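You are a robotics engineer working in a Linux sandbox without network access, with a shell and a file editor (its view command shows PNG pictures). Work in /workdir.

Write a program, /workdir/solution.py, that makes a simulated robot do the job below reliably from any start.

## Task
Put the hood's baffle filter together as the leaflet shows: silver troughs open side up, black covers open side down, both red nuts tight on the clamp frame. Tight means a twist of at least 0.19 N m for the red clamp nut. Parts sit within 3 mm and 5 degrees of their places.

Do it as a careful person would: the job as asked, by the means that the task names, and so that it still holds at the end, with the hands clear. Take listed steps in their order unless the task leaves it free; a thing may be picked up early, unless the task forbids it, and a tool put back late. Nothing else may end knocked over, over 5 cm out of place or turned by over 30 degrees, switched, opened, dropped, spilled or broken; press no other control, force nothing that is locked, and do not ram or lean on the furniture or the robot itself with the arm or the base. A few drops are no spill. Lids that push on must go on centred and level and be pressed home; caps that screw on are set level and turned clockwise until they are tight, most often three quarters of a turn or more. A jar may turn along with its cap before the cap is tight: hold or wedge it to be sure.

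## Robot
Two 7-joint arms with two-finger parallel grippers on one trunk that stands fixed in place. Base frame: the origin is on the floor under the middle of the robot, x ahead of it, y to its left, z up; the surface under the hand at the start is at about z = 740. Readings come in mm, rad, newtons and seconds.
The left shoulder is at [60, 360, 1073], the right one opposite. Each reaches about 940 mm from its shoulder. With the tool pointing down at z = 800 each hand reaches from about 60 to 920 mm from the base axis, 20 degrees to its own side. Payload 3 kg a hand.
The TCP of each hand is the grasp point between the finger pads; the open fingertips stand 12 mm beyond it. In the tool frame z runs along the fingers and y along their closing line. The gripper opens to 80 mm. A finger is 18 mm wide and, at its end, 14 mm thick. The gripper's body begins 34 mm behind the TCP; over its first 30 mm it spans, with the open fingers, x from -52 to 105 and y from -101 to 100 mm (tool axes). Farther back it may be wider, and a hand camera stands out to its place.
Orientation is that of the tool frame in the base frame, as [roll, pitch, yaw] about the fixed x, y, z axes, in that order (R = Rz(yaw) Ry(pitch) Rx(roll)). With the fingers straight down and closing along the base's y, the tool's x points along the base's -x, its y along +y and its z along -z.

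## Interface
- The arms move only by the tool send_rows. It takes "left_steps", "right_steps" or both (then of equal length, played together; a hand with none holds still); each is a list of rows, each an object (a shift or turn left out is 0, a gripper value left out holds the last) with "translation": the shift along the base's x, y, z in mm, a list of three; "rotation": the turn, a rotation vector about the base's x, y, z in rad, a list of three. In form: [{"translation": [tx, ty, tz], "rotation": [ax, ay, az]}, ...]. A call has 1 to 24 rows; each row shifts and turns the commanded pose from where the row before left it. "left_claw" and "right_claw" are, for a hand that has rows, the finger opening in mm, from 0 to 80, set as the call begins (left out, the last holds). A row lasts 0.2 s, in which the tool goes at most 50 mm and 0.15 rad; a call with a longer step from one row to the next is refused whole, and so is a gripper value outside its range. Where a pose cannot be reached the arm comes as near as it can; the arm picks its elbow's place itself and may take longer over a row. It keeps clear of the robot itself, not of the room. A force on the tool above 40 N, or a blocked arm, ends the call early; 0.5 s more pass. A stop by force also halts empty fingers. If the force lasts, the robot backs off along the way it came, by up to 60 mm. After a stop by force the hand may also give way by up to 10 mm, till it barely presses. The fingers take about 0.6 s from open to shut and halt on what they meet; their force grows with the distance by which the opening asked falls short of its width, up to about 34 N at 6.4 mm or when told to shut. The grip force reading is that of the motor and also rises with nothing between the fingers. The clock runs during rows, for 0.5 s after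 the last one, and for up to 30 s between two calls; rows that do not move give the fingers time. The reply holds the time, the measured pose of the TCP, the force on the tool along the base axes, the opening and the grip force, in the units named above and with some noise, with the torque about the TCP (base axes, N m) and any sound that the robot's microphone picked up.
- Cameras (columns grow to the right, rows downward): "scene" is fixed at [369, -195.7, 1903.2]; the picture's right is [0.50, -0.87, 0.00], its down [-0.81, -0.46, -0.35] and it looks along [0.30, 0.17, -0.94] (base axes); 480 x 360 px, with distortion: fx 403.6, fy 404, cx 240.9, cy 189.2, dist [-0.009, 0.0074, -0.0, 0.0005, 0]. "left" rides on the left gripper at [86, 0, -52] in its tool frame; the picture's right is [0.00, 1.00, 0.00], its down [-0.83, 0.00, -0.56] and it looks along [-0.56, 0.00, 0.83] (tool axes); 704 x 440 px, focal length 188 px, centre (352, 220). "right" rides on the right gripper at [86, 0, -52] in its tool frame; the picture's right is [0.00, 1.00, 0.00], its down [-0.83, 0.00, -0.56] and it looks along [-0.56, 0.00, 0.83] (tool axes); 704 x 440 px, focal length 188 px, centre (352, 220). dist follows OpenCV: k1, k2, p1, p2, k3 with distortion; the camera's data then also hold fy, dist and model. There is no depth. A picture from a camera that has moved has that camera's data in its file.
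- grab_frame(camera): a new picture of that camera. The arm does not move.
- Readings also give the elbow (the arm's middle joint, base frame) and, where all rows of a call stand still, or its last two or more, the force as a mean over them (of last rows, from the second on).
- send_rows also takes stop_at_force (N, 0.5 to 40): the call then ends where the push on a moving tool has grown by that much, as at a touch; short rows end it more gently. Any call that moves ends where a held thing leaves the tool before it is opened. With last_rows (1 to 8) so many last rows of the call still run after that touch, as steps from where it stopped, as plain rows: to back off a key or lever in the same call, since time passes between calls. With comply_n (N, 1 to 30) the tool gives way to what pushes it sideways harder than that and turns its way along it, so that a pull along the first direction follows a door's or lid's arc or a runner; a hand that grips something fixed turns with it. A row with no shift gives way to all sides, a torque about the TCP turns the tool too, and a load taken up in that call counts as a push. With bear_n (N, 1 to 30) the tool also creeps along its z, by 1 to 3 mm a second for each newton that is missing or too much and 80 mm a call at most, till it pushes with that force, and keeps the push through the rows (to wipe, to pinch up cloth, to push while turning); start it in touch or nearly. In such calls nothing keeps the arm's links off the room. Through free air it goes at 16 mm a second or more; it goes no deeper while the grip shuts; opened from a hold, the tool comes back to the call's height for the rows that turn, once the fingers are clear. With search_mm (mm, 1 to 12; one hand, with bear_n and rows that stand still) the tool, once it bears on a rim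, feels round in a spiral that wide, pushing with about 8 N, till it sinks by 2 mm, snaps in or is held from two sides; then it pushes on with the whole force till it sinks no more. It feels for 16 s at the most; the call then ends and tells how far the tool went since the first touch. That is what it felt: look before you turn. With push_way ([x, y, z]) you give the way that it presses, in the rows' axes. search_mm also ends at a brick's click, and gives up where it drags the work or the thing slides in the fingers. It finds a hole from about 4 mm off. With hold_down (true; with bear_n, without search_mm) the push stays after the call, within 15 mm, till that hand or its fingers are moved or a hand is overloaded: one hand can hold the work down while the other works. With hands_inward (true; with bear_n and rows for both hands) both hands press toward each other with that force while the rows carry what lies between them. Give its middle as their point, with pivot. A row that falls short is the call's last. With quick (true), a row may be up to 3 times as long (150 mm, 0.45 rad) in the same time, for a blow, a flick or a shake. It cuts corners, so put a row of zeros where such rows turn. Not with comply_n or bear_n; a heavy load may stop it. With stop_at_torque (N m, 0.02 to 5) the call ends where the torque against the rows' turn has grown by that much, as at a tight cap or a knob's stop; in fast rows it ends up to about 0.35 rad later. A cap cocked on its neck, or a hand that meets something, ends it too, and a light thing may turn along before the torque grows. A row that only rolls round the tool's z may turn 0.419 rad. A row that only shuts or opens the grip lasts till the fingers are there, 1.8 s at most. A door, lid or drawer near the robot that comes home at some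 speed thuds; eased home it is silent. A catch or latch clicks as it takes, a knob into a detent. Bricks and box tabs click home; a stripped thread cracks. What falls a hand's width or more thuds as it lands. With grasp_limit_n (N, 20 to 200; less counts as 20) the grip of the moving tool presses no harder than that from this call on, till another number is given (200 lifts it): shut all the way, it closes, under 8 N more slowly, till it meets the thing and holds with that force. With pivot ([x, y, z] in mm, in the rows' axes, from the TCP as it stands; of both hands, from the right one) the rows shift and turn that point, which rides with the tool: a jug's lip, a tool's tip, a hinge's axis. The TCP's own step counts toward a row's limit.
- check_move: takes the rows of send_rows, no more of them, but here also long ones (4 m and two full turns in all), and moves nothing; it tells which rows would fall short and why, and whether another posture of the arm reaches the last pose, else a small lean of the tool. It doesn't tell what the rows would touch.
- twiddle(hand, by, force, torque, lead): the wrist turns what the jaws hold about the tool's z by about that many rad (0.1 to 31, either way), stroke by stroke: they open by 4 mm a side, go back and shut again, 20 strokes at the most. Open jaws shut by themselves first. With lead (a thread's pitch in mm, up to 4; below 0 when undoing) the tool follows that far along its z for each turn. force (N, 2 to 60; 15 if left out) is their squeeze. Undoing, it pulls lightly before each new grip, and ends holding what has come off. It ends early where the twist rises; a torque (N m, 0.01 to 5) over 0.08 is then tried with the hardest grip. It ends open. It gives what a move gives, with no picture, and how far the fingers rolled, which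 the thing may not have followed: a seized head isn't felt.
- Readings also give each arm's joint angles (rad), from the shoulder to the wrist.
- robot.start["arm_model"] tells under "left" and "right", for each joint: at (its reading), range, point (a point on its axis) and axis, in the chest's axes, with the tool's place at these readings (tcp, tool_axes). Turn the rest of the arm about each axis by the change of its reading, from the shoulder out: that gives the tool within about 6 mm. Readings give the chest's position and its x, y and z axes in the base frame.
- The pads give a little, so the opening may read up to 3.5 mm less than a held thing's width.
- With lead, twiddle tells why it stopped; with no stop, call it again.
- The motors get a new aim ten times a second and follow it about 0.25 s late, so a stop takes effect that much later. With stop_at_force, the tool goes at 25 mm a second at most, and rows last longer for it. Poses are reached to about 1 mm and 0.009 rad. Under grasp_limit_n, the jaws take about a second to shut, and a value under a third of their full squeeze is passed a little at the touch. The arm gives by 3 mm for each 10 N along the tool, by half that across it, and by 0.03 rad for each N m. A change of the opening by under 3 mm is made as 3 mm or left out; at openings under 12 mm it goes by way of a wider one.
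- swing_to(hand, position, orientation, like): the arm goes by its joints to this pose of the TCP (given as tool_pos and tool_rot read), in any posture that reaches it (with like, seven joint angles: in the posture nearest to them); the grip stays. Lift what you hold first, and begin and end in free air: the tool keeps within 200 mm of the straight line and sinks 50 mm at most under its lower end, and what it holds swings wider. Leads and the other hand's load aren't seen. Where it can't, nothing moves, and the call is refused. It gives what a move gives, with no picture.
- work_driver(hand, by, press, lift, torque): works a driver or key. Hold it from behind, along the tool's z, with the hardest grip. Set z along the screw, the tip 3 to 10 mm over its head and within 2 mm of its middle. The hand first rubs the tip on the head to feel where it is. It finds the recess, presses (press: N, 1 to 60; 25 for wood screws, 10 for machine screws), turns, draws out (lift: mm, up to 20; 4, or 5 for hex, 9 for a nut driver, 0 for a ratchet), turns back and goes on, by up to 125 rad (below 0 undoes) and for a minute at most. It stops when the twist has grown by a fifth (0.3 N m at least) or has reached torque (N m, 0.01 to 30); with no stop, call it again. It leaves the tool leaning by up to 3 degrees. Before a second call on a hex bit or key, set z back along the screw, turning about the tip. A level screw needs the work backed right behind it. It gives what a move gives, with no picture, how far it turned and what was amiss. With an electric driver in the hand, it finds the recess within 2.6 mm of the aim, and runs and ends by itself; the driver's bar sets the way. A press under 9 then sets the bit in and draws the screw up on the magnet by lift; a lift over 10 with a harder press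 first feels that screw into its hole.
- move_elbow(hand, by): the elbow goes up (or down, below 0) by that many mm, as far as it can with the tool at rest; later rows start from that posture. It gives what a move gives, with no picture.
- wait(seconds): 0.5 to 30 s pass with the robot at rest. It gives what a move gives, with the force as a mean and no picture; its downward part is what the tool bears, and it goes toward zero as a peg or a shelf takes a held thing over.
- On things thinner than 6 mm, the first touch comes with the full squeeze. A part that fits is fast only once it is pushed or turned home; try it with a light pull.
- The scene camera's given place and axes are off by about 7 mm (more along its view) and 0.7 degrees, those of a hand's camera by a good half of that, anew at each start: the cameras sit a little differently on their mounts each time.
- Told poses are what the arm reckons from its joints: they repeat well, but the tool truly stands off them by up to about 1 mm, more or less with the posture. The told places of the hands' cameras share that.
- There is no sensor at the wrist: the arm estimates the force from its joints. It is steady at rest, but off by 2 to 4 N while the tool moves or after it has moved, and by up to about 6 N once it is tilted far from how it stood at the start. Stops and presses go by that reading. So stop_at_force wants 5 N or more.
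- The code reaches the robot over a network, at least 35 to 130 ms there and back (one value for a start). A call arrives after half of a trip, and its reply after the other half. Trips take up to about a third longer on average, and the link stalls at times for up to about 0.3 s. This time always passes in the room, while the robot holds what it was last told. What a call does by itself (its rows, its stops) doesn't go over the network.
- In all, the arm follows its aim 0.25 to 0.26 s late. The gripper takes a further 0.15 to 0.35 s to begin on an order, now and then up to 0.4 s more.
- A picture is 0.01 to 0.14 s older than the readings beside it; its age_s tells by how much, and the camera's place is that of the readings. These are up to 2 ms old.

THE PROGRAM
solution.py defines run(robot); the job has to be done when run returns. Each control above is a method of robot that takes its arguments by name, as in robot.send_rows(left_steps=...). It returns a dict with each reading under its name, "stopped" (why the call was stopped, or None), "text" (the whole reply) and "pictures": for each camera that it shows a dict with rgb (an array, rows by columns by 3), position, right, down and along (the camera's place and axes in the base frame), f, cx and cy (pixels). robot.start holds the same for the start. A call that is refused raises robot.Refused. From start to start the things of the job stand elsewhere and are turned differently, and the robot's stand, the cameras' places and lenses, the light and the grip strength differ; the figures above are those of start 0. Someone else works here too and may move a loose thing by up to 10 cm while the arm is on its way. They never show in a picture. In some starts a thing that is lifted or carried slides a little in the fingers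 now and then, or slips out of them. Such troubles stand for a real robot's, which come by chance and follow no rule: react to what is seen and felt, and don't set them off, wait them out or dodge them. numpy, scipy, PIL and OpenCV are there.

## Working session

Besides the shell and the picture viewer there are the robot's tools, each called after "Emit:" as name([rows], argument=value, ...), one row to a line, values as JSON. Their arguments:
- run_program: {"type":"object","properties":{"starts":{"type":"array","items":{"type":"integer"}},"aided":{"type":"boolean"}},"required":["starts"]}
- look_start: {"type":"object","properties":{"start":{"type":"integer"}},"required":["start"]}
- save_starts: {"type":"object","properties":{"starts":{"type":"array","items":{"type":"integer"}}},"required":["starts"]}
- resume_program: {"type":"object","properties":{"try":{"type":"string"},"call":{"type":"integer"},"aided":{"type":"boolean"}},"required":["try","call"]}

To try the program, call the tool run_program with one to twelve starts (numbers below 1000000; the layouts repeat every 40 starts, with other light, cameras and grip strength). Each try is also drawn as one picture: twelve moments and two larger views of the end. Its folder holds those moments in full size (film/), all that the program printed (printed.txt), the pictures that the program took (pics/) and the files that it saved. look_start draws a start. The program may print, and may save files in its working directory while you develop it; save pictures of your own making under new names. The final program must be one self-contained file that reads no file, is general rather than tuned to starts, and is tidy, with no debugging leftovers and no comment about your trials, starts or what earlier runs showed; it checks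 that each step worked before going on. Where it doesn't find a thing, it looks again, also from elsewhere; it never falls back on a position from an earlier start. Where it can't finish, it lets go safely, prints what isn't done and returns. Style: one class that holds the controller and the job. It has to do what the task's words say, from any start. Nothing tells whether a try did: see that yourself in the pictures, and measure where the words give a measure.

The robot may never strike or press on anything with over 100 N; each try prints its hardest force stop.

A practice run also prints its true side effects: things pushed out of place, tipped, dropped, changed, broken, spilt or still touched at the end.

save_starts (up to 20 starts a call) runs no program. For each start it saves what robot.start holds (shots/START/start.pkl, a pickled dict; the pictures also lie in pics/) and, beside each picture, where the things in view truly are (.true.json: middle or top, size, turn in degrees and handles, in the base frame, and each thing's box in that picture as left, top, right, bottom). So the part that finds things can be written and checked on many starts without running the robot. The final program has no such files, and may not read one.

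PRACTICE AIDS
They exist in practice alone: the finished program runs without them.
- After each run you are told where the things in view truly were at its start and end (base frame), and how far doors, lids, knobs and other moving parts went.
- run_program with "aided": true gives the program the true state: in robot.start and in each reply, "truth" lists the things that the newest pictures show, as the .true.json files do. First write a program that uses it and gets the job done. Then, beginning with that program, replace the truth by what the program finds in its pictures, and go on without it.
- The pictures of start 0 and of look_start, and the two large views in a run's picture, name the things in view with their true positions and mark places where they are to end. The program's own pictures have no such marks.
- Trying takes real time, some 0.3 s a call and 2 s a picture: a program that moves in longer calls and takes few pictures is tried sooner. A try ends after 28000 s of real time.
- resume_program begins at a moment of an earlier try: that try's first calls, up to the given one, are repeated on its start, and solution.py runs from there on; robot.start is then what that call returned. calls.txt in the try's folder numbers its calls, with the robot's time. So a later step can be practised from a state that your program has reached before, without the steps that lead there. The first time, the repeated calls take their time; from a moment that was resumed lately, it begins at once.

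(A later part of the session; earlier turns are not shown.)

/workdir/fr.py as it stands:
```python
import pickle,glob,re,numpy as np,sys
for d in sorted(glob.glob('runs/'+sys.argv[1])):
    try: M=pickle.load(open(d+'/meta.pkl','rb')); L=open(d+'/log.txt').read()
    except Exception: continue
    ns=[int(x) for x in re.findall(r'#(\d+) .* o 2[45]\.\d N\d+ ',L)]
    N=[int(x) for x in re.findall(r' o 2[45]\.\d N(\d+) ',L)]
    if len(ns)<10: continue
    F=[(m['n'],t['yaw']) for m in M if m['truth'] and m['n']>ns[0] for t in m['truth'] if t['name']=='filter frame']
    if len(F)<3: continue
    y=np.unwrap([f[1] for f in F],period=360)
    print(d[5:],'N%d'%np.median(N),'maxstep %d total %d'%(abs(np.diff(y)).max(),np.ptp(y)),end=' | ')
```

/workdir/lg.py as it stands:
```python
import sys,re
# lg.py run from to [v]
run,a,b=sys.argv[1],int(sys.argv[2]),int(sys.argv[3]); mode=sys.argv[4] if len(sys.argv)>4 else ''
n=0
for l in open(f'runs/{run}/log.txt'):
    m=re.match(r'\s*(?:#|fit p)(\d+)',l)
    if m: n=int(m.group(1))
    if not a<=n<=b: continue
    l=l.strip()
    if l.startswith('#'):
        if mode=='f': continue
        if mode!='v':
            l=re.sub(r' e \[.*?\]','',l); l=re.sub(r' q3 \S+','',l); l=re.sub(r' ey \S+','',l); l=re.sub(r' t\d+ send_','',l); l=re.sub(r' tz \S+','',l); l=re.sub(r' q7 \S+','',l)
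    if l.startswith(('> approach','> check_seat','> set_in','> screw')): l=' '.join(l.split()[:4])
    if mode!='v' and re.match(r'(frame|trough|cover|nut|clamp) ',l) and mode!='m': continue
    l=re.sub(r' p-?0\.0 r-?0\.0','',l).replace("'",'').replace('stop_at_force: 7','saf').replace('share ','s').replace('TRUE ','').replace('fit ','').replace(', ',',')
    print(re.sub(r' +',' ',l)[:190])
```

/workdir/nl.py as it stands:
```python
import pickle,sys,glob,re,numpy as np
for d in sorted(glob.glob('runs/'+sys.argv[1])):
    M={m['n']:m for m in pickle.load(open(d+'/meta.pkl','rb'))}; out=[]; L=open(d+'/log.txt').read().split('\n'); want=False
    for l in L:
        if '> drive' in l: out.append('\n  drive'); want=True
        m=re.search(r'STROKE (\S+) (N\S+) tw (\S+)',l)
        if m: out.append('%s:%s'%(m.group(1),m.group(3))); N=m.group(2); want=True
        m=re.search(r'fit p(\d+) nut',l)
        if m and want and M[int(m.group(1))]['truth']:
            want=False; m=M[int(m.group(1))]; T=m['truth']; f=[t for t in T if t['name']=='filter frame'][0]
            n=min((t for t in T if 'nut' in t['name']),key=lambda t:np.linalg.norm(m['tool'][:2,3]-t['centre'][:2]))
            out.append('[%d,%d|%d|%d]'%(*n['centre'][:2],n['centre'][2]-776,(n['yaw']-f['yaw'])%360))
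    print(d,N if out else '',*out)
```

Emit:
run_program(starts=[110,111,112,113,114,115,116,117,118,119,120,121], aided=true)

```text
start 110: the program ran to its end; ended at 1202 s after 761 calls; force stops 1, the hardest at 40 N; side effects: none; picture: runs/040_start110/film.png
truly, at the start (base frame, mm): filter frame middle [647.0, 123.0, 760.0], turned -176.0 degrees; silver trough middle [490.0, 392.0, 747.0], turned -51.0 degrees; silver trough middle [650.0, 344.0, 747.0], turned 4.0 degrees; silver trough middle [728.0, 374.0, 747.0], turned 6.0 degrees; silver trough middle [803.0, 378.0, 747.0], turned 3.0 degrees; black cover middle [663.0, 531.0, 747.0], turned 77.0 degrees; black cover middle [632.0, 676.0, 747.0], turned -101.0 degrees; black cover middle [458.0, -59.0, 747.0], turned -99.0 degrees; clamp frame middle [733.0, -161.0, 756.0], turned -92.0 degrees; red clamp nut middle [620.0, -359.0, 747.0], turned 29.0 degrees; red clamp nut middle [498.0, -149.0, 747.0], turned 41.0 degrees
truly, at the end (base frame, mm): filter frame middle [609.0, 140.0, 760.0], turned 175.0 degrees; silver trough middle [690.0, 135.0, 751.0], turned 176.0 degrees; silver trough middle [636.0, 138.0, 751.0], turned -5.0 degrees; silver trough middle [582.0, 142.0, 751.0], turned -5.0 degrees; silver trough middle [529.0, 146.0, 751.0], turned -5.0 degrees; black cover middle [556.0, 144.0, 758.0], turned -5.0 degrees; black cover middle [609.0, 140.0, 758.0], turned 175.0 degrees; black cover middle [663.0, 137.0, 758.0], turned 176.0 degrees; clamp frame middle [610.0, 140.0, 781.0], turned 175.0 degrees; red clamp nut middle [498.0, 149.0, 776.0], turned 20.0 degrees; red clamp nut middle [719.0, 132.0, 776.0], turned 9.0 degrees
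The filter is together and both nuts are tight.
t1201 calls 761 elbow 514 shift#38 inject#130 RECOVER#134 UNSEATED#157 inject#166 RECOVER#170 UNSEATED#194 drag#226 no_approach#238 no_pick#238 down#249 no_press_home#286 limit_at_40#305 drag#370 inject#396 RECOVER#400 UNSEATED#424 left_the#586 UNSEATED#618

start 111: the program ran to its end; ended at 1162 s after 754 calls; force stops 0; side effects: none; picture: runs/040_start111/film.png
truly, at the start (base frame, mm): filter frame middle [628.0, 90.0, 760.0], turned -10.0 degrees; silver trough middle [591.0, 325.0, 747.0], turned 150.0 degrees; silver trough middle [722.0, 331.0, 747.0], turned 23.0 degrees; silver trough middle [829.0, 273.0, 747.0], turned -5.0 degrees; silver trough middle [924.0, 286.0, 747.0], turned 4.0 degrees; black cover middle [684.0, 455.0, 747.0], turned 92.0 degrees; black cover middle [789.0, 541.0, 747.0], turned -72.0 degrees; black cover middle [813.0, -381.0, 747.0], turned 97.0 degrees; clamp frame middle [841.0, -200.0, 756.0], turned -94.0 degrees; red clamp nut middle [683.0, -201.0, 747.0], turned 156.0 degrees; red clamp nut middle [826.0, -449.0, 747.0], turned -118.0 degrees
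truly, at the end (base frame, mm): filter frame middle [625.0, 90.0, 760.0], turned -10.0 degrees; silver trough middle [706.0, 76.0, 751.0], turned -10.0 degrees; silver trough middle [652.0, 85.0, 751.0], turned -10.0 degrees; silver trough middle [599.0, 95.0, 751.0], turned -10.0 degrees; silver trough middle [546.0, 104.0, 751.0], turned -10.0 degrees; black cover middle [679.0, 80.0, 758.0], turned -10.0 degrees; black cover middle [626.0, 90.0, 758.0], turned 170.0 degrees; black cover middle [573.0, 100.0, 758.0], turned 170.0 degrees; clamp frame middle [626.0, 90.0, 781.0], turned 170.0 degrees; red clamp nut middle [735.0, 71.0, 776.0], turned 124.0 degrees; red clamp nut middle [516.0, 110.0, 776.0], turned -110.0 degrees
The filter is together and both nuts are tight.
t1162 calls 754 elbow 435 drag#128 no_approach#144 no_pick#144 left_the#226 RECOVER#227 UNSEATED#251 no_pick#251 left_the#263 RECOVER#264 UNSEATED#277 no_pick#277 down#381 UNSEATED#396 inject#495 RECOVER#501 UNSEATED#527 down#536 inject#538 UNSEATED#582 down#591 UNSEATED#606 inject#616 RECOVER#620 UNSEATED#645

start 112: the program ran to its end; ended at 856 s after 593 calls; force stops 0; side effects: none; picture: runs/040_start112/film.png
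truly, at the start (base frame, mm): filter frame middle [665.0, 30.0, 760.0], turned -81.0 degrees; silver trough middle [433.0, 166.0, 747.0], turned 82.0 degrees; silver trough middle [580.0, 262.0, 747.0], turned -10.0 degrees; silver trough middle [721.0, 276.0, 747.0], turned 3.0 degrees; silver trough middle [858.0, 323.0, 747.0], turned -71.0 degrees; black cover middle [675.0, 409.0, 747.0], turned 86.0 degrees; black cover middle [745.0, 531.0, 747.0], turned 125.0 degrees; black cover middle [462.0, 17.0, 747.0], turned 18.0 degrees; clamp frame middle [671.0, -275.0, 756.0], turned -78.0 degrees; red clamp nut middle [406.0, -222.0, 747.0], turned -142.0 degrees; red clamp nut middle [508.0, -474.0, 747.0], turned -176.0 degrees; baffle filter leaflet middle [964.0, 32.0, 873.0], turned -90.0 degrees
truly, at the end (base frame, mm): filter frame middle [662.0, 29.0, 760.0], turned -85.0 degrees; silver trough middle [670.0, -52.0, 751.0], turned 95.0 degrees; silver trough middle [660.0, 56.0, 751.0], turned 95.0 degrees; silver trough middle [665.0, 2.0, 751.0], turned 95.0 degrees; silver trough middle [655.0, 109.0, 751.0], turned -85.0 degrees; black cover middle [658.0, 83.0, 758.0], turned 95.0 degrees; black cover middle [663.0, 29.0, 758.0], turned 95.0 degrees; black cover middle [668.0, -25.0, 758.0], turned 95.0 degrees; clamp frame middle [663.0, 29.0, 781.0], turned 95.0 degrees; red clamp nut middle [672.0, -82.0, 776.0], turned -179.0 degrees; red clamp nut middle [653.0, 139.0, 776.0], turned -172.0 degrees
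The filter is together and both nuts are tight.
t856 calls 593 elbow 407 inject#137 RECOVER#141 UNSEATED#154 inject#196 RECOVER#205 inject#338 RECOVER#348 UNSEATED#361

start 113: the program ran to its end; ended at 947 s after 618 calls; force stops 0; side effects: none; picture: runs/040_start113/film.png
truly, at the start (base frame, mm): filter frame middle [689.0, -83.0, 760.0], turned -3.0 degrees; silver trough middle [420.0, 133.0, 747.0], turned -147.0 degrees; silver trough middle [614.0, 181.0, 747.0], turned 19.0 degrees; silver trough middle [707.0, 187.0, 747.0], turned 2.0 degrees; silver trough middle [802.0, 202.0, 747.0], turned 159.0 degrees; black cover middle [673.0, 361.0, 747.0], turned -91.0 degrees; black cover middle [622.0, 435.0, 747.0], turned -100.0 degrees; black cover middle [568.0, -303.0, 747.0], turned -10.0 degrees; clamp frame middle [771.0, -430.0, 756.0], turned 5.0 degrees; red clamp nut middle [424.0, -120.0, 747.0], turned -150.0 degrees; red clamp nut middle [461.0, -388.0, 747.0], turned 35.0 degrees
truly, at the end (base frame, mm): filter frame middle [671.0, -85.0, 760.0], turned -17.0 degrees; silver trough middle [697.0, -92.0, 751.0], turned 163.0 degrees; silver trough middle [749.0, -108.0, 751.0], turned -17.0 degrees; silver trough middle [645.0, -77.0, 751.0], turned -17.0 degrees; silver trough middle [594.0, -61.0, 751.0], turned -17.0 degrees; black cover middle [619.0, -69.0, 758.0], turned 163.0 degrees; black cover middle [671.0, -84.0, 758.0], turned 163.0 degrees; black cover middle [723.0, -100.0, 758.0], turned -17.0 degrees; clamp frame middle [672.0, -85.0, 781.0], turned -17.0 degrees; red clamp nut middle [778.0, -117.0, 776.0], turned 140.0 degrees; red clamp nut middle [565.0, -53.0, 776.0], turned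 9.0 degrees
The filter is together and both nuts are tight.
t946 calls 618 elbow 387 shift#38 inject#127 RECOVER#131 UNSEATED#156 left_the#558 UNSEATED#576

start 114: the program ran to its end; ended at 846 s after 554 calls; force stops 0; side effects: none; picture: runs/040_start114/film.png
truly, at the start (base frame, mm): filter frame middle [684.0, -10.0, 760.0], turned -92.0 degrees; silver trough middle [509.0, 308.0, 747.0], turned -174.0 degrees; silver trough middle [637.0, 256.0, 747.0], turned -20.0 degrees; silver trough middle [730.0, 222.0, 747.0], turned 5.0 degrees; silver trough middle [809.0, 224.0, 747.0], turned 2.0 degrees; black cover middle [842.0, 357.0, 747.0], turned 79.0 degrees; black cover middle [656.0, 488.0, 747.0], turned 130.0 degrees; black cover middle [448.0, -24.0, 747.0], turned 14.0 degrees; clamp frame middle [716.0, -281.0, 756.0], turned -85.0 degrees; red clamp nut middle [636.0, -515.0, 747.0], turned 30.0 degrees; red clamp nut middle [700.0, -490.0, 747.0], turned -48.0 degrees
truly, at the end (base frame, mm): filter frame middle [687.0, -17.0, 760.0], turned -95.0 degrees; silver trough middle [680.0, -97.0, 751.0], turned -95.0 degrees; silver trough middle [685.0, -43.0, 751.0], turned -95.0 degrees; silver trough middle [694.0, 64.0, 751.0], turned 85.0 degrees; silver trough middle [689.0, 11.0, 751.0], turned 85.0 degrees; black cover middle [683.0, -70.0, 758.0], turned 85.0 degrees; black cover middle [687.0, -16.0, 758.0], turned 85.0 degrees; black cover middle [692.0, 37.0, 758.0], turned 85.0 degrees; clamp frame middle [688.0, -18.0, 781.0], turned 85.0 degrees; red clamp nut middle [677.0, -127.0, 776.0], turned 18.0 degrees; red clamp nut middle [698.0, 94.0, 776.0], turned -30.0 degrees
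The filter is together and both nuts are tight.
t846 calls 554 elbow 376 inject#81 RECOVER#85 UNSEATED#111 inject#242 RECOVER#251

start 115: the program ran to its end; ended at 1175 s after 778 calls; force stops 0; side effects: none; picture: runs/040_start115/film.png
truly, at the start (base frame, mm): filter frame middle [682.0, 147.0, 760.0], turned 173.0 degrees; silver trough middle [506.0, 388.0, 747.0], turned -42.0 degrees; silver trough middle [640.0, 413.0, 747.0], turned -7.0 degrees; silver trough middle [707.0, 408.0, 747.0], turned 1.0 degrees; silver trough middle [798.0, 413.0, 747.0], turned -1.0 degrees; black cover middle [632.0, 559.0, 747.0], turned 90.0 degrees; black cover middle [569.0, 655.0, 747.0], turned -82.0 degrees; black cover middle [496.0, -359.0, 747.0], turned -87.0 degrees; clamp frame middle [650.0, -141.0, 756.0], turned -95.0 degrees; red clamp nut middle [798.0, -225.0, 747.0], turned -36.0 degrees; red clamp nut middle [478.0, -78.0, 747.0], turned 167.0 degrees; baffle filter leaflet middle [943.0, 239.0, 873.0], turned -88.0 degrees
truly, at the end (base frame, mm): filter frame middle [599.0, 155.0, 760.0], turned 158.0 degrees; silver trough middle [674.0, 125.0, 751.0], turned 158.0 degrees; silver trough middle [624.0, 145.0, 751.0], turned 158.0 degrees; silver trough middle [574.0, 165.0, 751.0], turned 158.0 degrees; silver trough middle [523.0, 185.0, 751.0], turned -22.0 degrees; black cover middle [649.0, 135.0, 758.0], turned -22.0 degrees; black cover middle [599.0, 155.0, 758.0], turned 158.0 degrees; black cover middle [549.0, 175.0, 758.0], turned -22.0 degrees; clamp frame middle [599.0, 155.0, 781.0], turned -22.0 degrees; red clamp nut middle [496.0, 196.0, 776.0], turned -41.0 degrees; red clamp nut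 middle [702.0, 113.0, 776.0], turned 144.0 degrees
The filter is together and both nuts are tight.
t1175 calls 778 elbow 522 shift#38 drag#151 no_approach#162 no_pick#162 drag#162 down#181 drag#283 UNSEATED#503 shift#503 missed#529 UNSEATED#553 no_approach#553 no_pick#553 missed#629 UNSEATED#641 no_approach#641 no_pick#641 inject#650 RECOVER#654 UNSEATED#666

start 116: the program ran to its end; ended at 995 s after 649 calls; force stops 0; side effects: none; picture: runs/040_start116/film.png
truly, at the start (base frame, mm): filter frame middle [686.0, 35.0, 760.0], turned -89.0 degrees; silver trough middle [509.0, 232.0, 747.0], turned -62.0 degrees; silver trough middle [662.0, 271.0, 747.0], turned -1.0 degrees; silver trough middle [849.0, 264.0, 747.0], turned -1.0 degrees; silver trough middle [913.0, 455.0, 747.0], turned 174.0 degrees; black cover middle [716.0, 397.0, 747.0], turned -92.0 degrees; black cover middle [711.0, 501.0, 747.0], turned -104.0 degrees; black cover middle [542.0, -326.0, 747.0], turned 166.0 degrees; clamp frame middle [826.0, -262.0, 756.0], turned -85.0 degrees; red clamp nut middle [656.0, -361.0, 747.0], turned 74.0 degrees; red clamp nut middle [754.0, -447.0, 747.0], turned 125.0 degrees
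truly, at the end (base frame, mm): filter frame middle [681.0, 37.0, 760.0], turned -92.0 degrees; silver trough middle [679.0, -44.0, 751.0], turned -92.0 degrees; silver trough middle [681.0, 10.0, 751.0], turned 88.0 degrees; silver trough middle [682.0, 64.0, 751.0], turned 88.0 degrees; silver trough middle [683.0, 118.0, 751.0], turned -92.0 degrees; black cover middle [680.0, -17.0, 758.0], turned -92.0 degrees; black cover middle [682.0, 91.0, 758.0], turned -92.0 degrees; black cover middle [681.0, 37.0, 758.0], turned 88.0 degrees; clamp frame middle [680.0, 38.0, 781.0], turned 88.0 degrees; red clamp nut middle [677.0, -74.0, 776.0], turned 48.0 degrees; red clamp nut middle [684.0, 148.0, 776.0], turned 98.0 degrees
The filter is together and both nuts are tight.
t995 calls 649 elbow 486 missed#42 no_approach#57 no_pick#57 drag#114 inject#133 RECOVER#137 UNSEATED#162 drag#193 no_approach#198 drag#198 inject#221 RECOVER#225 UNSEATED#240 down#525 UNSEATED#541

start 117: the program ran to its end; ended at 948 s after 633 calls; force stops 0; side effects: none; picture: runs/040_start117/film.png
truly, at the start (base frame, mm): filter frame middle [647.0, -23.0, 760.0], turned -93.0 degrees; silver trough middle [405.0, 247.0, 747.0], turned 165.0 degrees; silver trough middle [583.0, 208.0, 747.0], turned 56.0 degrees; silver trough middle [724.0, 199.0, 747.0], turned -10.0 degrees; silver trough middle [802.0, 221.0, 747.0], turned -5.0 degrees; black cover middle [722.0, 348.0, 747.0], turned -89.0 degrees; black cover middle [714.0, 476.0, 747.0], turned 45.0 degrees; black cover middle [577.0, -314.0, 747.0], turned -12.0 degrees; clamp frame middle [740.0, -343.0, 756.0], turned -93.0 degrees; red clamp nut middle [407.0, -161.0, 747.0], turned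 -150.0 degrees; red clamp nut middle [495.0, -411.0, 747.0], turned 54.0 degrees; baffle filter leaflet middle [949.0, 17.0, 873.0], turned -90.0 degrees
truly, at the end (base frame, mm): filter frame middle [659.0, -29.0, 760.0], turned -102.0 degrees; silver trough middle [653.0, -55.0, 751.0], turned 78.0 degrees; silver trough middle [676.0, 50.0, 751.0], turned 78.0 degrees; silver trough middle [664.0, -2.0, 751.0], turned -102.0 degrees; silver trough middle [642.0, -108.0, 751.0], turned -102.0 degrees; black cover middle [670.0, 24.0, 758.0], turned -102.0 degrees; black cover middle [658.0, -29.0, 758.0], turned 78.0 degrees; black cover middle [647.0, -82.0, 758.0], turned -102.0 degrees; clamp frame middle [659.0, -30.0, 781.0], turned -102.0 degrees; red clamp nut middle [683.0, 79.0, 776.0], turned 171.0 degrees; red clamp nut middle [635.0, -138.0, 776.0], turned 12.0 degrees
The filter is together and both nuts are tight.
t948 calls 633 elbow 389 inject#51 RECOVER#57 inject#93 RECOVER#101 drag#150 inject#168 RECOVER#172 UNSEATED#199 missed#230 no_approach#245 no_pick#245 drag#305

start 118: the program ran to its end; ended at 1337 s after 913 calls; force stops 0; side effects: none; picture: runs/040_start118/film.png
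truly, at the start (base frame, mm): filter frame middle [739.0, 184.0, 760.0], turned 178.0 degrees; silver trough middle [646.0, 403.0, 747.0], turned -8.0 degrees; silver trough middle [736.0, 391.0, 747.0], turned -10.0 degrees; silver trough middle [491.0, 324.0, 747.0], turned 8.0 degrees; silver trough middle [838.0, 405.0, 747.0], turned -13.0 degrees; black cover middle [751.0, 550.0, 747.0], turned -89.0 degrees; black cover middle [701.0, 656.0, 747.0], turned -55.0 degrees; black cover middle [511.0, -207.0, 747.0], turned 135.0 degrees; clamp frame middle [750.0, -93.0, 756.0], turned -72.0 degrees; red clamp nut middle [485.0, 27.0, 747.0], turned -167.0 degrees; red clamp nut middle [601.0, -320.0, 747.0], turned -65.0 degrees
truly, at the end (base frame, mm): filter frame middle [738.0, 174.0, 760.0], turned 167.0 degrees; silver trough middle [763.0, 168.0, 751.0], turned 167.0 degrees; silver trough middle [816.0, 156.0, 751.0], turned 167.0 degrees; silver trough middle [711.0, 180.0, 751.0], turned 167.0 degrees; silver trough middle [658.0, 193.0, 751.0], turned 167.0 degrees; black cover middle [790.0, 162.0, 758.0], turned 167.0 degrees; black cover middle [684.0, 187.0, 758.0], turned 167.0 degrees; black cover middle [737.0, 174.0, 758.0], turned 167.0 degrees; clamp frame middle [737.0, 173.0, 781.0], turned -13.0 degrees; red clamp nut middle [846.0, 149.0, 776.0], turned 128.0 degrees; red clamp nut middle [630.0, 200.0, 776.0], turned -90.0 degrees
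Stopped: cannot get at the next nut
Not done: nut
t1337 calls 913 elbow 477 shift#39 left_the#137 RECOVER#138 UNSEATED#149 no_pick#149 drag#183 RECOVER#246 down#247 inject#294 RECOVER#298 UNSEATED#310 down#320 left_the#334 RECOVER#335 UNSEATED#346 no_pick#346 RECOVER#457 down#458 inject#706 RECOVER#713 UNSEATED#725 left_the#815 UNSEATED#866

start 119: the program ran to its end; ended at 1100 s after 692 calls; force stops 0; side effects: none; picture: runs/040_start119/film.png
truly, at the start (base frame, mm): filter frame middle [736.0, 97.0, 760.0], turned 89.0 degrees; silver trough middle [397.0, 302.0, 747.0], turned -110.0 degrees; silver trough middle [559.0, 537.0, 747.0], turned 162.0 degrees; silver trough middle [795.0, 328.0, 747.0], turned -8.0 degrees; silver trough middle [913.0, 425.0, 747.0], turned -35.0 degrees; black cover middle [730.0, 452.0, 747.0], turned -88.0 degrees; black cover middle [796.0, 588.0, 747.0], turned 6.0 degrees; black cover middle [484.0, 81.0, 747.0], turned -33.0 degrees; clamp frame middle [753.0, -237.0, 756.0], turned 121.0 degrees; red clamp nut middle [720.0, -473.0, 747.0], turned 76.0 degrees; red clamp nut middle [535.0, -256.0, 747.0], turned 104.0 degrees
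truly, at the end (base frame, mm): filter frame middle [735.0, 98.0, 760.0], turned 88.0 degrees; silver trough middle [738.0, 179.0, 751.0], turned -92.0 degrees; silver trough middle [735.0, 71.0, 751.0], turned 88.0 degrees; silver trough middle [737.0, 125.0, 751.0], turned -92.0 degrees; silver trough middle [733.0, 17.0, 751.0], turned -92.0 degrees; black cover middle [737.0, 152.0, 758.0], turned -92.0 degrees; black cover middle [736.0, 98.0, 758.0], turned -92.0 degrees; black cover middle [734.0, 44.0, 758.0], turned 88.0 degrees; clamp frame middle [736.0, 99.0, 781.0], turned 88.0 degrees; red clamp nut middle [732.0, -12.0, 776.0], turned 55.0 degrees; red clamp nut middle [739.0, 209.0, 776.0], turned 121.0 degrees
The filter is together and both nuts are tight.
t1100 calls 692 elbow 442 drag#135 inject#257 RECOVER#261 UNSEATED#287 down#326 inject#342 RECOVER#346 UNSEATED#371 inject#423 RECOVER#427 UNSEATED#450 down#459 UNSEATED#476

start 120: the program ran to its end; ended at 1090 s after 730 calls; force stops 0; side effects: none; picture: runs/040_start120/film.png
truly, at the start (base frame, mm): filter frame middle [686.0, 39.0, 760.0], turned 84.0 degrees; silver trough middle [508.0, 270.0, 747.0], turned 36.0 degrees; silver trough middle [485.0, 56.0, 747.0], turned 36.0 degrees; silver trough middle [660.0, 271.0, 747.0], turned 22.0 degrees; silver trough middle [790.0, 276.0, 747.0], turned 1.0 degrees; black cover middle [753.0, 438.0, 747.0], turned -87.0 degrees; black cover middle [777.0, 518.0, 747.0], turned 78.0 degrees; black cover middle [438.0, -273.0, 747.0], turned 150.0 degrees; clamp frame middle [734.0, -244.0, 756.0], turned -90.0 degrees; red clamp nut middle [542.0, -271.0, 747.0], turned -146.0 degrees; red clamp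 nut middle [715.0, -474.0, 747.0], turned 133.0 degrees
truly, at the end (base frame, mm): filter frame middle [685.0, 39.0, 760.0], turned 81.0 degrees; silver trough middle [681.0, 13.0, 751.0], turned 81.0 degrees; silver trough middle [698.0, 119.0, 751.0], turned 81.0 degrees; silver trough middle [689.0, 66.0, 751.0], turned 81.0 degrees; silver trough middle [672.0, -41.0, 751.0], turned 81.0 degrees; black cover middle [693.0, 93.0, 758.0], turned -99.0 degrees; black cover middle [685.0, 39.0, 758.0], turned 81.0 degrees; black cover middle [676.0, -14.0, 758.0], turned -99.0 degrees; clamp frame middle [685.0, 39.0, 781.0], turned -99.0 degrees; red clamp nut middle [703.0, 148.0, 776.0], turned 167.0 degrees; red clamp nut middle [668.0, -71.0, 776.0], turned 101.0 degrees
The filter is together and both nuts are tight.
t1089 calls 730 elbow 430 inject#231 RECOVER#235 UNSEATED#261 inject#272 RECOVER#281 UNSEATED#305 drag#332 down#422 UNSEATED#437 inject#447 RECOVER#451 UNSEATED#475 down#485 UNSEATED#504

start 121: the program ran to its end; ended at 945 s after 651 calls; force stops 0; side effects: none; picture: runs/040_start121/film.png
truly, at the start (base frame, mm): filter frame middle [528.0, 65.0, 760.0], turned 1.0 degrees; silver trough middle [399.0, 283.0, 747.0], turned 145.0 degrees; silver trough middle [596.0, 276.0, 747.0], turned 24.0 degrees; silver trough middle [713.0, 269.0, 747.0], turned -17.0 degrees; silver trough middle [799.0, 230.0, 747.0], turned -177.0 degrees; black cover middle [748.0, 429.0, 747.0], turned 76.0 degrees; black cover middle [724.0, 554.0, 747.0], turned 110.0 degrees; black cover middle [412.0, -409.0, 747.0], turned -65.0 degrees; clamp frame middle [734.0, -215.0, 756.0], turned -96.0 degrees; red clamp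 nut middle [513.0, -246.0, 747.0], turned -52.0 degrees; red clamp nut middle [710.0, -435.0, 747.0], turned 169.0 degrees
truly, at the end (base frame, mm): filter frame middle [526.0, 64.0, 760.0], turned -2.0 degrees; silver trough middle [553.0, 64.0, 751.0], turned -1.0 degrees; silver trough middle [607.0, 63.0, 751.0], turned -1.0 degrees; silver trough middle [499.0, 65.0, 751.0], turned 179.0 degrees; silver trough middle [445.0, 66.0, 751.0], turned 179.0 degrees; black cover middle [580.0, 64.0, 758.0], turned -1.0 degrees; black cover middle [526.0, 64.0, 758.0], turned -1.0 degrees; black cover middle [472.0, 66.0, 758.0], turned -2.0 degrees; clamp frame middle [526.0, 65.0, 781.0], turned 178.0 degrees; red clamp nut middle [637.0, 61.0, 776.0], turned -81.0 degrees; red clamp nut middle [415.0, 67.0, 776.0], turned 133.0 degrees
The filter is together and both nuts are tight.
t944 calls 651 elbow 414 inject#47 RECOVER#51 UNSEATED#75 down#180 drag#285 inject#515 RECOVER#519 UNSEATED#530 inject#539 RECOVER#543 UNSEATED#553
```

```bash
cd /workdir; sed -i 's/tw (\\S+)/tw (\\S+)/' nl.py; python nl.py '040_start11[03578]' | cut -c1-520; python fr.py '040*'
```

```text
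runs/040_start110 N32 
  drive [746,128|5|49] 0:0 [746,128|4|107] 0:0 [746,128|4|162] 0:0 [746,128|3|219] 0:0 [746,128|2|276] 0:0 [745,128|1|335] 1:0 [745,129|0|34] 1:1 [744,129|0|201] 1:0 [722,135|0|196] 
  drive [722,135|0|196] 1:1 [720,136|0|196] 1:0 [720,136|0|194] 1:1 [720,136|0|193] 
  drive [497,150|6|167] 0:0 [497,150|5|228] 0:0 [497,150|4|289] 0:0 [497,150|3|350] 0:0 [497,150|2|51] 0:0 [497,150|1|112] 0:0 [498,149|1|174] 1:0 [497,150|0|264] 1:1 [498,150|0|209] 1:1 [498,149|0|205]
runs/040_start113 N27 
  drive [770,-89|6|108] 0:0 [770,-88|5|159] 0:0 [770,-89|4|209] 0:0 [770,-88|3|258] 0:0 [770,-89|2|308] 0:0 [770,-89|1|358] 1:0 [770,-89|0|64] 1:0 [770,-89|0|164] 1:1 [769,-89|0|162] 1:1 [769,-85|0|156] 
  drive [549,-37|6|340] 0:0 [549,-38|5|54] 0:0 [549,-37|4|126] 0:0 [549,-37|3|201] 0:0 [549,-37|2|272] 0:0 [549,-38|2|346] 0:0 [549,-37|1|57] 1:0 [549,-37|0|157] 1:0 [565,-52|0|30] 
  drive [565,-52|0|30] 1:1 [565,-54|0|27] 1:1 [565,-53|0|26]
runs/040_start115 N31 
  drive [737,135|5|216] 0:0 [737,135|5|276] 0:0 [737,135|4|336] 0:0 [738,135|3|36] 0:0 [737,135|2|97] 0:0 [737,135|1|158] 0:0 [737,135|0|219] 1:1 [735,134|0|359] 1:1 [724,139|0|351] 
  drive [707,124|0|352] 1:0 [707,125|0|350] 1:1 [705,124|0|348] 1:0 [705,124|0|347] 1:1 [705,124|0|346] 
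  drive [495,197|6|97] 0:0 [495,197|5|159] 0:0 [495,196|4|222] 0:0 [495,197|3|285] 0:0 [495,197|2|347] 0:0 [495,197|1|50] 1:0 [495,197|1|124] 1:0 [496,197|0|203] 1:1 [496,197|0|164] 1:1 [496,196|0|161]
runs/040_start117 N33 
  drive [653,91|6|216] 0:0 [653,91|5|271] 0:0 [653,91|4|325] 0:0 [653,91|3|19] 0:0 [654,91|2|72] 1:0 [654,90|1|153] 0:0 [653,91|1|209] 1:0 [654,91|0|297] 1:1 [653,90|0|276] 1:1 [653,91|0|274] 
  drive [633,-131|6|62] 0:0 [633,-132|5|134] 0:0 [633,-132|4|207] 0:0 [633,-132|3|280] 0:0 [634,-132|2|353] 1:0 [632,-134|2|92] 1:0 [634,-135|1|193] 1:0 [634,-135|0|272] 1:0 [633,-135|0|129] 1:1 [634,-135|0|118] 1:1 [635,-138|0|114]
runs/040_start118 N34 
  drive [808,177|5|221] 0:0 [806,177|5|269] 0:0 [806,177|4|320] 0:0 [806,177|3|9] 0:0 [806,177|2|57] 0:0 [806,177|1|107] 1:0 [806,178|0|184] 1:1 [805,177|0|327] 1:1 [808,177|0|322] 
  drive [588,209|6|55] 0:0 [588,209|5|101] 0:0 [589,209|4|147] 0:0 [589,209|3|193] 0:0 [589,209|2|241] 0:0 [589,209|1|287] 1:0 [588,209|0|358] 1:1 [588,209|0|113] 1:0 [630,200|0|103]
040_start110 N30 maxstep 4 total 8 | 040_start111 N34 maxstep 1 total 1 | 040_start112 N24 maxstep 1 total 4 | 040_start113 N31 maxstep 7 total 14 | 040_start114 N33 maxstep 1 total 3 | 040_start115 N30 maxstep 4 total 16 | 040_start116 N36 maxstep 1 total 3 | 040_start117 N33 maxstep 5 total 9 | 040_start118 N32 maxstep 6 total 10 | 040_start119 N32 maxstep 1 total 1 | 040_start120 N31 maxstep 1 total 3 | 040_start121 N33 maxstep 1 total 3 | 
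```

```bash
cd /workdir; python lg.py 040_start118 806 915 | cut -c1-200 | grep -v "send_ r1 \|send_ l1 " | head -120
```

```text
#806 r1 (588.3 208.6 785.7|y-21.5 p0.0 r0.3) o 24.8 N30 F [-1.0,-0.5,1.2]
#807 r1 (588.3 208.6 785.8|y-27.2 p0.3 r0.2) o 24.8 N29 F [-0.8,-2.4,2.0]
#808 r1 (588.4 208.4 785.8|y-32.7 p0.2 r0.1) o 24.8 N30 F [1.8,-0.5,2.1]
#809 r1 (588.2 208.6 785.8|y-38.4 p0.1 r-0.0) o 25.0 N31 F [2.7,1.3,2.4]
#810 r1 (588.3 208.4 785.8|y-44.2 p0.2 r0.2) o 25.0 N31 F [0.3,-0.4,2.4]
#811 r1 (588.3 208.3 785.7|y-44.8 p0.2 r0.2) o 37.0 N0 F [-0.9,-1.5,2.6] {right_claw: 37}
STROKE 1 N30 tw 1
p812 nut (587.8 209.6 769.2|y171.5) s0.80 d[-0.2 0.6 0.7] yaw 66.5 tilt 0
p812 clamp (699.2 192.1 764.6|y171.9) s0.67 d[ 2.3 0.1 -0.6] yaw -0.1 tilt 0
#813 r13 (587.9 208.9 785.8|y-121.8 p-0.3 r-0.0) o 37.0 N0 F [0.5,-0.5,0.1]
#814 r1 (588.3 209.0 786.1|y-121.9 p-0.2 r-0.0) o 24.5 N34 F [1.3,-0.1,0.3] {grasp_limit_n: 34.69580689436139,right_claw: 0}
#815 r11 (588.0 208.4 786.0|y-10.1 p0.0 r0.4) o 0.0 N0 F [0.5,-1.4,2.0]
>> stopped in row 11 (right hand): the held thing left the tool; the commanded pose is now the measured one
#816 r1 (588.0 208.6 786.2|y-15.8 p0.0 r0.5) o 0.0 N0 F [0.7,-1.3,2.4]
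#817 r1 (587.7 209.2 786.1|y-21.6 p0.1 r0.5) o 0.0 N1 F [-0.6,0.8,1.6]
#818 r1 (587.2 209.4 786.5|y-27.1 p0.1 r0.6) o 0.0 N0 F [-1.4,1.4,1.4]
#819 r1 (586.8 209.6 786.6|y-32.7 p0.2 r0.6) o 0.0 N1 F [-1.8,0.9,1.0]
#820 r1 (586.6 210.2 786.4|y-38.6 p0.4 r0.7) o 0.0 N0 F [-3.4,2.1,0.4]
#821 r1 (587.0 210.0 786.7|y-44.2 p0.5 r0.5) o 0.0 N1 F [-2.0,1.6,1.1]
#822 r1 (587.0 209.9 786.8|y-50.0 p0.4 r0.2) o 0.0 N0 F [-1.6,1.1,1.2]
#823 r1 (587.0 210.1 786.9|y-55.5 p0.5 r0.4) o 0.0 N0 F [-0.5,2.1,0.6]
#824 r1 (587.0 210.2 786.9|y-61.5 p0.4 r0.2) o 0.0 N0 F [-2.1,2.2,2.0]
#825 r1 (587.4 210.1 787.1|y-67.1 p0.5 r0.3) o 0.0 N0 F [-1.4,4.1,2.5]
#826 r1 (587.4 209.9 787.1|y-72.9 p0.6 r0.4) o 0.0 N0 F [-1.7,2.5,3.2]
#827 r1 (588.0 208.3 785.7|y-72.9 p0.6 r0.4) o 37.0 N0 F [-1.7,1.1,2.4] {right_claw: 37}
STROKE 1 N34 tw 0
p828 nut (586.4 204.9 772.4|y171.5) s0.07 d[-43.6 4.9 3.9] yaw 81.5 tilt 0
#829 r1 (588.0 208.3 785.7|y-72.9 p0.6 r0.4) o 37.0 N0 F [-1.3,0.6,2.3] {grasp_limit_n: 200,right_claw: 37}
#830 r7 (587.8 208.6 859.8|y-72.9 p0.6 r0.4) o 37.0 N0 F [0.2,-1.4,-1.0]
> locate right
#831 t1216 swing r0 (587.5 208.5 859.3|y-72.9 p0.5 r0.6) o 37.0 N0 F [-0.3,-0.3,-0.2]
#832 r7 (586.7 198.1 860.0|y-39.2 p-0.2 r-0.4) o 79.5 N0 F [-0.8,-0.2,0.2] {right_claw: 80}
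#834 r8 (586.9 198.3 859.7|y0.9 p0.2 r-0.3) o 79.5 N0 F [1.2,-1.4,0.4] {right_claw: 80}
#836 r8 (587.1 198.3 860.1|y46.6 p0.2 r-0.4) o 79.5 N0 F [-0.1,-2.2,0.2] {right_claw: 80}
#838 t1224 swing r0 (586.6 198.4 859.6|y46.6 p0.5 r-0.4) o 79.5 N0 F [-0.1,-1.3,0.7]
#839 r8 (587.0 198.6 860.0|y92.6 p-0.3 r-0.2) o 79.5 N0 F [0.4,-0.4,1.3] {right_claw: 80}
#841 r8 (587.1 199.0 860.4|y132.6 p-0.1 r-0.3) o 79.5 N0 F [0.3,-1.0,-0.1] {right_claw: 80}
p842 clamp (717.3 178.5 764.7|y166.8 p-0.1 r0.0) s0.38 d[-19.6 5.5 -0.6] yaw -0.2 tilt 0
FALLEN p842 nut True (629.7 199.7 768.1|y0.0 p0.7 r0.2) axis 1 d[-0.2 -0.4 -0.4] yaw -90.0 tilt 0
#843 t1234 swing r0 (587.1 199.2 860.3|y132.5 p-0.2 r-0.3) o 79.5 N0 F [-0.7,0.0,0.5]
#844 r24 (620.6 168.1 860.4|y-42.5 p0.0 r0.1) o 79.5 N0 F [1.2,-0.7,0.3] {right_claw: 80}
#846 t1241 swing r0 (620.3 168.3 860.6|y-42.4) o 79.5 N0 F [-1.7,-0.9,-0.7]
#847 r7 (621.7 167.6 860.0|y-2.7) o 79.5 N0 F [1.0,-0.7,0.2] {right_claw: 80}
#849 r8 (621.5 167.8 859.5|y43.2 p0.1 r-0.0) o 79.5 N0 F [0.3,-0.3,-1.3] {right_claw: 80}
#851 r8 (621.7 168.3 859.6|y88.9 p0.1 r0.0) o 79.5 N0 F [-0.1,-0.9,1.2] {right_claw: 80}
#853 t1249 swing r0 (621.5 169.0 859.5|y88.8 p0.1 r-0.0) o 79.5 N0 F [-0.3,-1.6,-0.6]
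#854 r8 (621.9 167.6 859.9|y129.5 p0.0 r0.1) o 79.5 N0 F [0.4,-0.5,1.1] {right_claw: 80}
p855 clamp (717.4 178.5 764.8|y166.7 p-0.1 r0.0) s0.39 d[-19.6 5.5 -0.4] yaw -0.3 tilt 0
FALLEN p855 nut True (629.8 199.7 768.0|y0.0 p1.0 r-0.4) axis 1 d[-0.1 -0.3 -0.5] yaw -90.0 tilt 0
> survey
#856 r19 (541.1 -450.9 1230.1|y0.3 p0.0 r0.1) o 79.5 N0 F [0.6,-0.9,0.4]
#857 l10 (673.6 234.9 1041.0|y63.2 p0.1 r0.2) o 19.8 N0 F [-1.4,1.9,0.5] {left_claw: 20,right_claw: 20}
#857 r10 (674.2 -235.0 1039.8|y-63.1 p-0.1 r0.1) o 19.5 N0 F [0.4,-1.4,1.4] {left_claw: 20,right_claw: 20}
#860 l19 (680.2 325.7 1041.3|y-71.4 p0.0 r0.2) o 19.8 N0 F [-0.9,-3.0,1.9] {left_claw: 20,right_claw: 20}
#860 r19 (681.2 -326.1 1039.9|y71.4 p-0.1 r0.2) o 19.5 N0 F [-0.1,-1.3,-0.1] {left_claw: 20,right_claw: 20}
#863 l11 (451.1 299.4 1040.9|y-2.6 p-0.1 r0.2) o 19.8 N0 F [0.6,1.0,0.7] {left_claw: 20,right_claw: 20}
#863 r11 (452.1 -299.5 1039.6|y2.6 p0.1 r-0.0) o 19.5 N0 F [0.5,0.5,0.4] {left_claw: 20,right_claw: 20}
#866 l8 (541.1 369.8 1230.8|y-0.2 p0.2 r0.2) o 19.8 N0 F [0.3,1.4,0.6]
#866 r8 (542.1 -449.8 1229.5|y0.1 p-0.1 r0.0) o 19.5 N0 F [-0.3,1.3,1.3]
mat [772,-410,268,1123] leaflet (1012.0 178.0 740.0|y-1.0)
< UNSEATED
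> survey
#867 l11 (663.4 235.7 1040.6|y64.6 p-0.1 r0.1) o 19.8 N0 F [0.4,0.4,1.3] {left_claw: 20,right_claw: 20}
#867 r11 (664.4 -235.0 1040.2|y-64.4 p-0.4 r0.0) o 19.5 N0 F [-0.6,-1.2,1.1] {left_claw: 20,right_claw: 20}
#870 l20 (678.3 326.1 1040.8|y-74.4 p0.0 r0.3) o 19.8 N0 F [-0.2,0.4,1.1] {left_claw: 20,right_claw: 20}
#870 r20 (679.1 -326.1 1040.4|y74.6 p0.1 r0.3) o 19.5 N0 F [0.5,-1.0,0.7] {left_claw: 20,right_claw: 20}
#872 t1282 swing r0 (678.6 -326.6 1040.6|y74.6 p0.0 r0.2) o 19.5 N0 F [0.0,-1.0,1.4]
#874 l12 (440.9 298.5 1041.0|y-2.4 p0.0 r0.2) o 19.8 N0 F [0.0,0.8,0.4] {left_claw: 20,right_claw: 20}
#874 r12 (439.9 -298.7 1038.7|y2.4 p0.1 r-0.1) o 19.5 N0 F [0.0,-1.1,0.0] {left_claw: 20,right_claw: 20}
#875 t1287 swing l0 (440.4 297.9 1041.0|y-2.5 p0.0 r0.2) o 19.8 N0 F [0.6,1.4,2.1]
#878 l8 (540.5 370.9 1230.4|y-0.1 p-0.1 r0.1) o 19.8 N0 F [-0.2,0.6,0.3]
#878 r8 (540.6 -450.1 1229.1|y0.2 p0.1 r0.2) o 19.5 N0 F [1.4,0.3,0.7]
mat [772,-410,268,1123] leaflet (1012.0 181.0 740.0|y-1.0)
> survey
#879 l11 (674.6 231.7 1039.8|y64.2 p0.1 r0.1) o 19.8 N0 F [-0.4,1.2,0.4] {left_claw: 20,right_claw: 20}
#879 r11 (674.7 -230.6 1038.6|y-64.3 p0.2 r0.2) o 19.5 N0 F [0.2,1.8,0.1] {left_claw: 20,right_claw: 20}
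#882 l19 (677.8 324.1 1040.2|y-71.2 p0.3 r0.1) o 19.8 N0 F [1.1,-1.3,1.1] {left_claw: 20,right_claw: 20}
#882 r19 (677.6 -323.6 1039.0|y71.3 p0.0 r0.2) o 19.5 N0 F [-0.4,-2.2,2.2] {left_claw: 20,right_claw: 20}
#884 t1299 swing r0 (677.6 -324.1 1038.8|y71.2 p-0.1 r0.1) o 19.5 N0 F [-0.9,-2.4,2.6]
#886 l11 (441.6 293.3 1039.8|y-3.6 p0.0 r0.2) o 19.8 N0 F [1.7,0.5,0.4] {left_claw: 20,right_claw: 20}
#886 r11 (441.2 -291.7 1040.0|y3.8 p0.3 r0.2) o 19.5 N0 F [-0.7,-2.1,-0.1] {left_claw: 20,right_claw: 20}
#887 t1303 swing l0 (441.9 293.1 1040.0|y-3.6 p0.0 r0.2) o 19.8 N0 F [0.1,0.4,1.7]
#890 l8 (539.6 370.0 1229.4|y-0.2 p-0.1 r0.1) o 19.8 N0 F [0.5,0.6,0.3]
#890 r8 (540.3 -449.5 1229.8|y0.1 p0.0 r0.3) o 19.5 N0 F [0.6,0.1,1.2]
mat [772,-410,268,1123] leaflet (1012.0 178.0 740.0|y-1.0)
> survey
#891 l10 (678.0 240.4 1039.2|y63.7 p0.2 r0.2) o 19.8 N0 F [-1.2,1.5,0.9] {left_claw: 20,right_claw: 20}
#891 r10 (679.2 -239.4 1039.4|y-63.5 p0.2 r0.4) o 19.5 N0 F [-1.1,-1.7,1.7] {left_claw: 20,right_claw: 20}
#894 l19 (671.9 329.3 1039.5|y-70.5 p0.2 r0.0) o 19.8 N0 F [1.0,0.4,2.0] {left_claw: 20,right_claw: 20}
#894 r19 (672.3 -328.0 1039.6|y70.5 p0.1 r0.1) o 19.5 N0 F [0.0,0.2,0.3] {left_claw: 20,right_claw: 20}
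#896 t1316 swing r0 (671.8 -328.3 1039.0|y70.4 p0.1 r0.1) o 19.5 N0 F [0.7,-0.1,-0.6]
#898 l11 (431.9 293.4 1039.8|y-5.7 p-0.0 r0.2) o 19.8 N0 F [0.7,0.0,2.4] {left_claw: 20,right_claw: 20}
#898 r11 (433.7 -293.8 1040.9|y5.9 p-0.2 r0.0) o 19.5 N0 F [-0.2,-1.1,1.3] {left_claw: 20,right_claw: 20}
#899 t1320 swing l0 (432.0 293.6 1040.0|y-5.7 p-0.0 r0.2) o 19.8 N0 F [1.4,0.8,1.1]
#902 l8 (539.1 369.9 1229.6|y-0.1 p-0.1 r0.1) o 19.8 N0 F [-1.5,-0.6,0.4]
#902 r8 (540.5 -449.8 1230.3|y0.3 p0.1 r-0.2) o 19.5 N0 F [0.3,-0.1,-0.3]
mat [772,-410,268,1123] leaflet (1012.0 181.0 740.0|y-1.0)
> survey
#903 l10 (665.6 231.3 1039.4|y63.1 p0.1 r-0.1) o 19.8 N0 F [0.3,1.7,0.6] {left_claw: 20,right_claw: 20}
#903 r10 (666.4 -231.3 1039.9|y-62.9 p0.1 r-0.1) o 19.5 N0 F [0.5,-1.0,2.0] {left_claw: 20,right_claw: 20}
#906 l19 (670.4 329.9 1039.3|y-69.5 p-0.1 r-0.0) o 19.8 N0 F [-0.4,0.3,2.1] {left_claw: 20,right_claw: 20}
#906 r19 (671.5 -329.1 1040.3|y69.8 p0.1 r0.2) o 19.5 N0 F [1.1,1.5,0.9] {left_claw: 20,right_claw: 20}
#908 t1332 swing r0 (671.7 -329.4 1039.9|y69.7 p0.1 r0.2) o 19.5 N0 F [0.1,-0.2,-0.8]
#910 l11 (448.4 291.2 1039.0|y-5.2 p0.2 r-0.2) o 19.8 N0 F [0.6,2.1,1.1] {left_claw: 20,right_claw: 20}
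#910 r11 (449.1 -290.8 1040.4|y5.5 p-0.1 r0.1) o 19.5 N0 F [0.0,0.9,1.8] {left_claw: 20,right_claw: 20}
#913 l8 (539.2 370.1 1229.0|y0.1 p0.2 r-0.0) o 19.8 N0 F [-1.5,0.6,-0.9]
#913 r8 (540.1 -450.2 1229.7|y0.2 p-0.1 r-0.2) o 19.5 N0 F [1.3,-1.1,0.6]
mat [772,-410,268,1123] leaflet (1012.0 181.0 740.0|y-1.0)
```

```bash
cd /workdir; grep -A3 "^ *mat " runs/040_start118/log.txt | tail -20 | grep -v trough | cut -c1-120; for s in 110 113 115 117 118 112; do echo $s $(grep "grasp_limit_n': [0-9][0-9]\." runs/040_start$s/log.txt | sed "s/.* N\([0-9]*\) F.*grasp_limit_n': \([0-9]*\.[0-9]\).*/\2:\1/" | tr '\n' ' '); done
```

```text
--
  mat [772, -410, 268, 1123] leaflet (1012.0 181.0 740.0|y-1.0 p0.0 r0.0)
    frame None (742.0 172.0 740.0|y166.7 p0.0 r0.0)
--
  mat [772, -410, 268, 1123] leaflet (1012.0 178.0 740.0|y-1.0 p0.0 r0.0)
    frame None (742.0 172.0 740.0|y166.7 p0.0 r0.0)
--
  mat [772, -410, 268, 1123] leaflet (1012.0 181.0 740.0|y-1.0 p0.0 r0.0)
    frame None (742.0 172.0 740.0|y166.7 p0.0 r0.0)
--
  mat [772, -410, 268, 1123] leaflet (1012.0 181.0 740.0|y-1.0 p0.0 r0.0)
    frame None (742.0 172.0 740.0|y166.7 p0.0 r0.0)
110 31.0:29 33.4:31 33.8:31 34.1:30 35.5:34 32.1:29 34.2:29 36.4:34 31.0:29 32.7:30 34.0:30 31.0:27 35.8:35 32.0:29 34.0:30 35.0:34 31.6:29 33.3:31 33.8:30 34.7:32
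113 31.0:29 33.0:29 34.9:31 35.2:34 31.8:29 33.6:27 38.4:36 33.0:27 37.9:34 31.0:27 35.3:35 31.2:30 32.3:27 37.1:35 33.1:30 34.8:30 35.5:34 31.0:30 31.5:27
115 31.0:31 31.4:30 32.3:30 33.6:30 34.1:31 34.1:31 34.5:31 34.8:30 35.4:0 31.0:29 32.6:29 34.4:31 34.5:30 31.0:28 34.0:31 34.5:30 35.0:36 30.3:25 37.1:36 32.1:30 33.1:30 33.7:31
117 31.0:33 28.9:26 34.9:33 32.6:33 30.8:33 28.7:26 34.4:33 32.2:33 30.0:32 31.0:33 29.2:30 30.4:33 28.8:26 34.4:33 32.0:33 29.7:33 27.9:24 35.3:32 33.8:33
118 31.0:29 32.6:29 34.8:34 31.7:29 33.4:30 34.5:34 31.2:29 32.9:30 31.0:30 32.1:30 33.6:30 34.8:34 31.5:30 33.1:30 34.1:30 34.6:34
112 31.0:24 39.5:24 51.5:24 62.0:24 62.0:24 62.0:24 62.0:24 62.0:24 62.0:24 62.0:24 31.0:24 40.3:24 52.1:24 62.0:24 62.0:24 62.0:24 62.0:24 62.0:24 62.0:24 62.0:24 62.0:24
```

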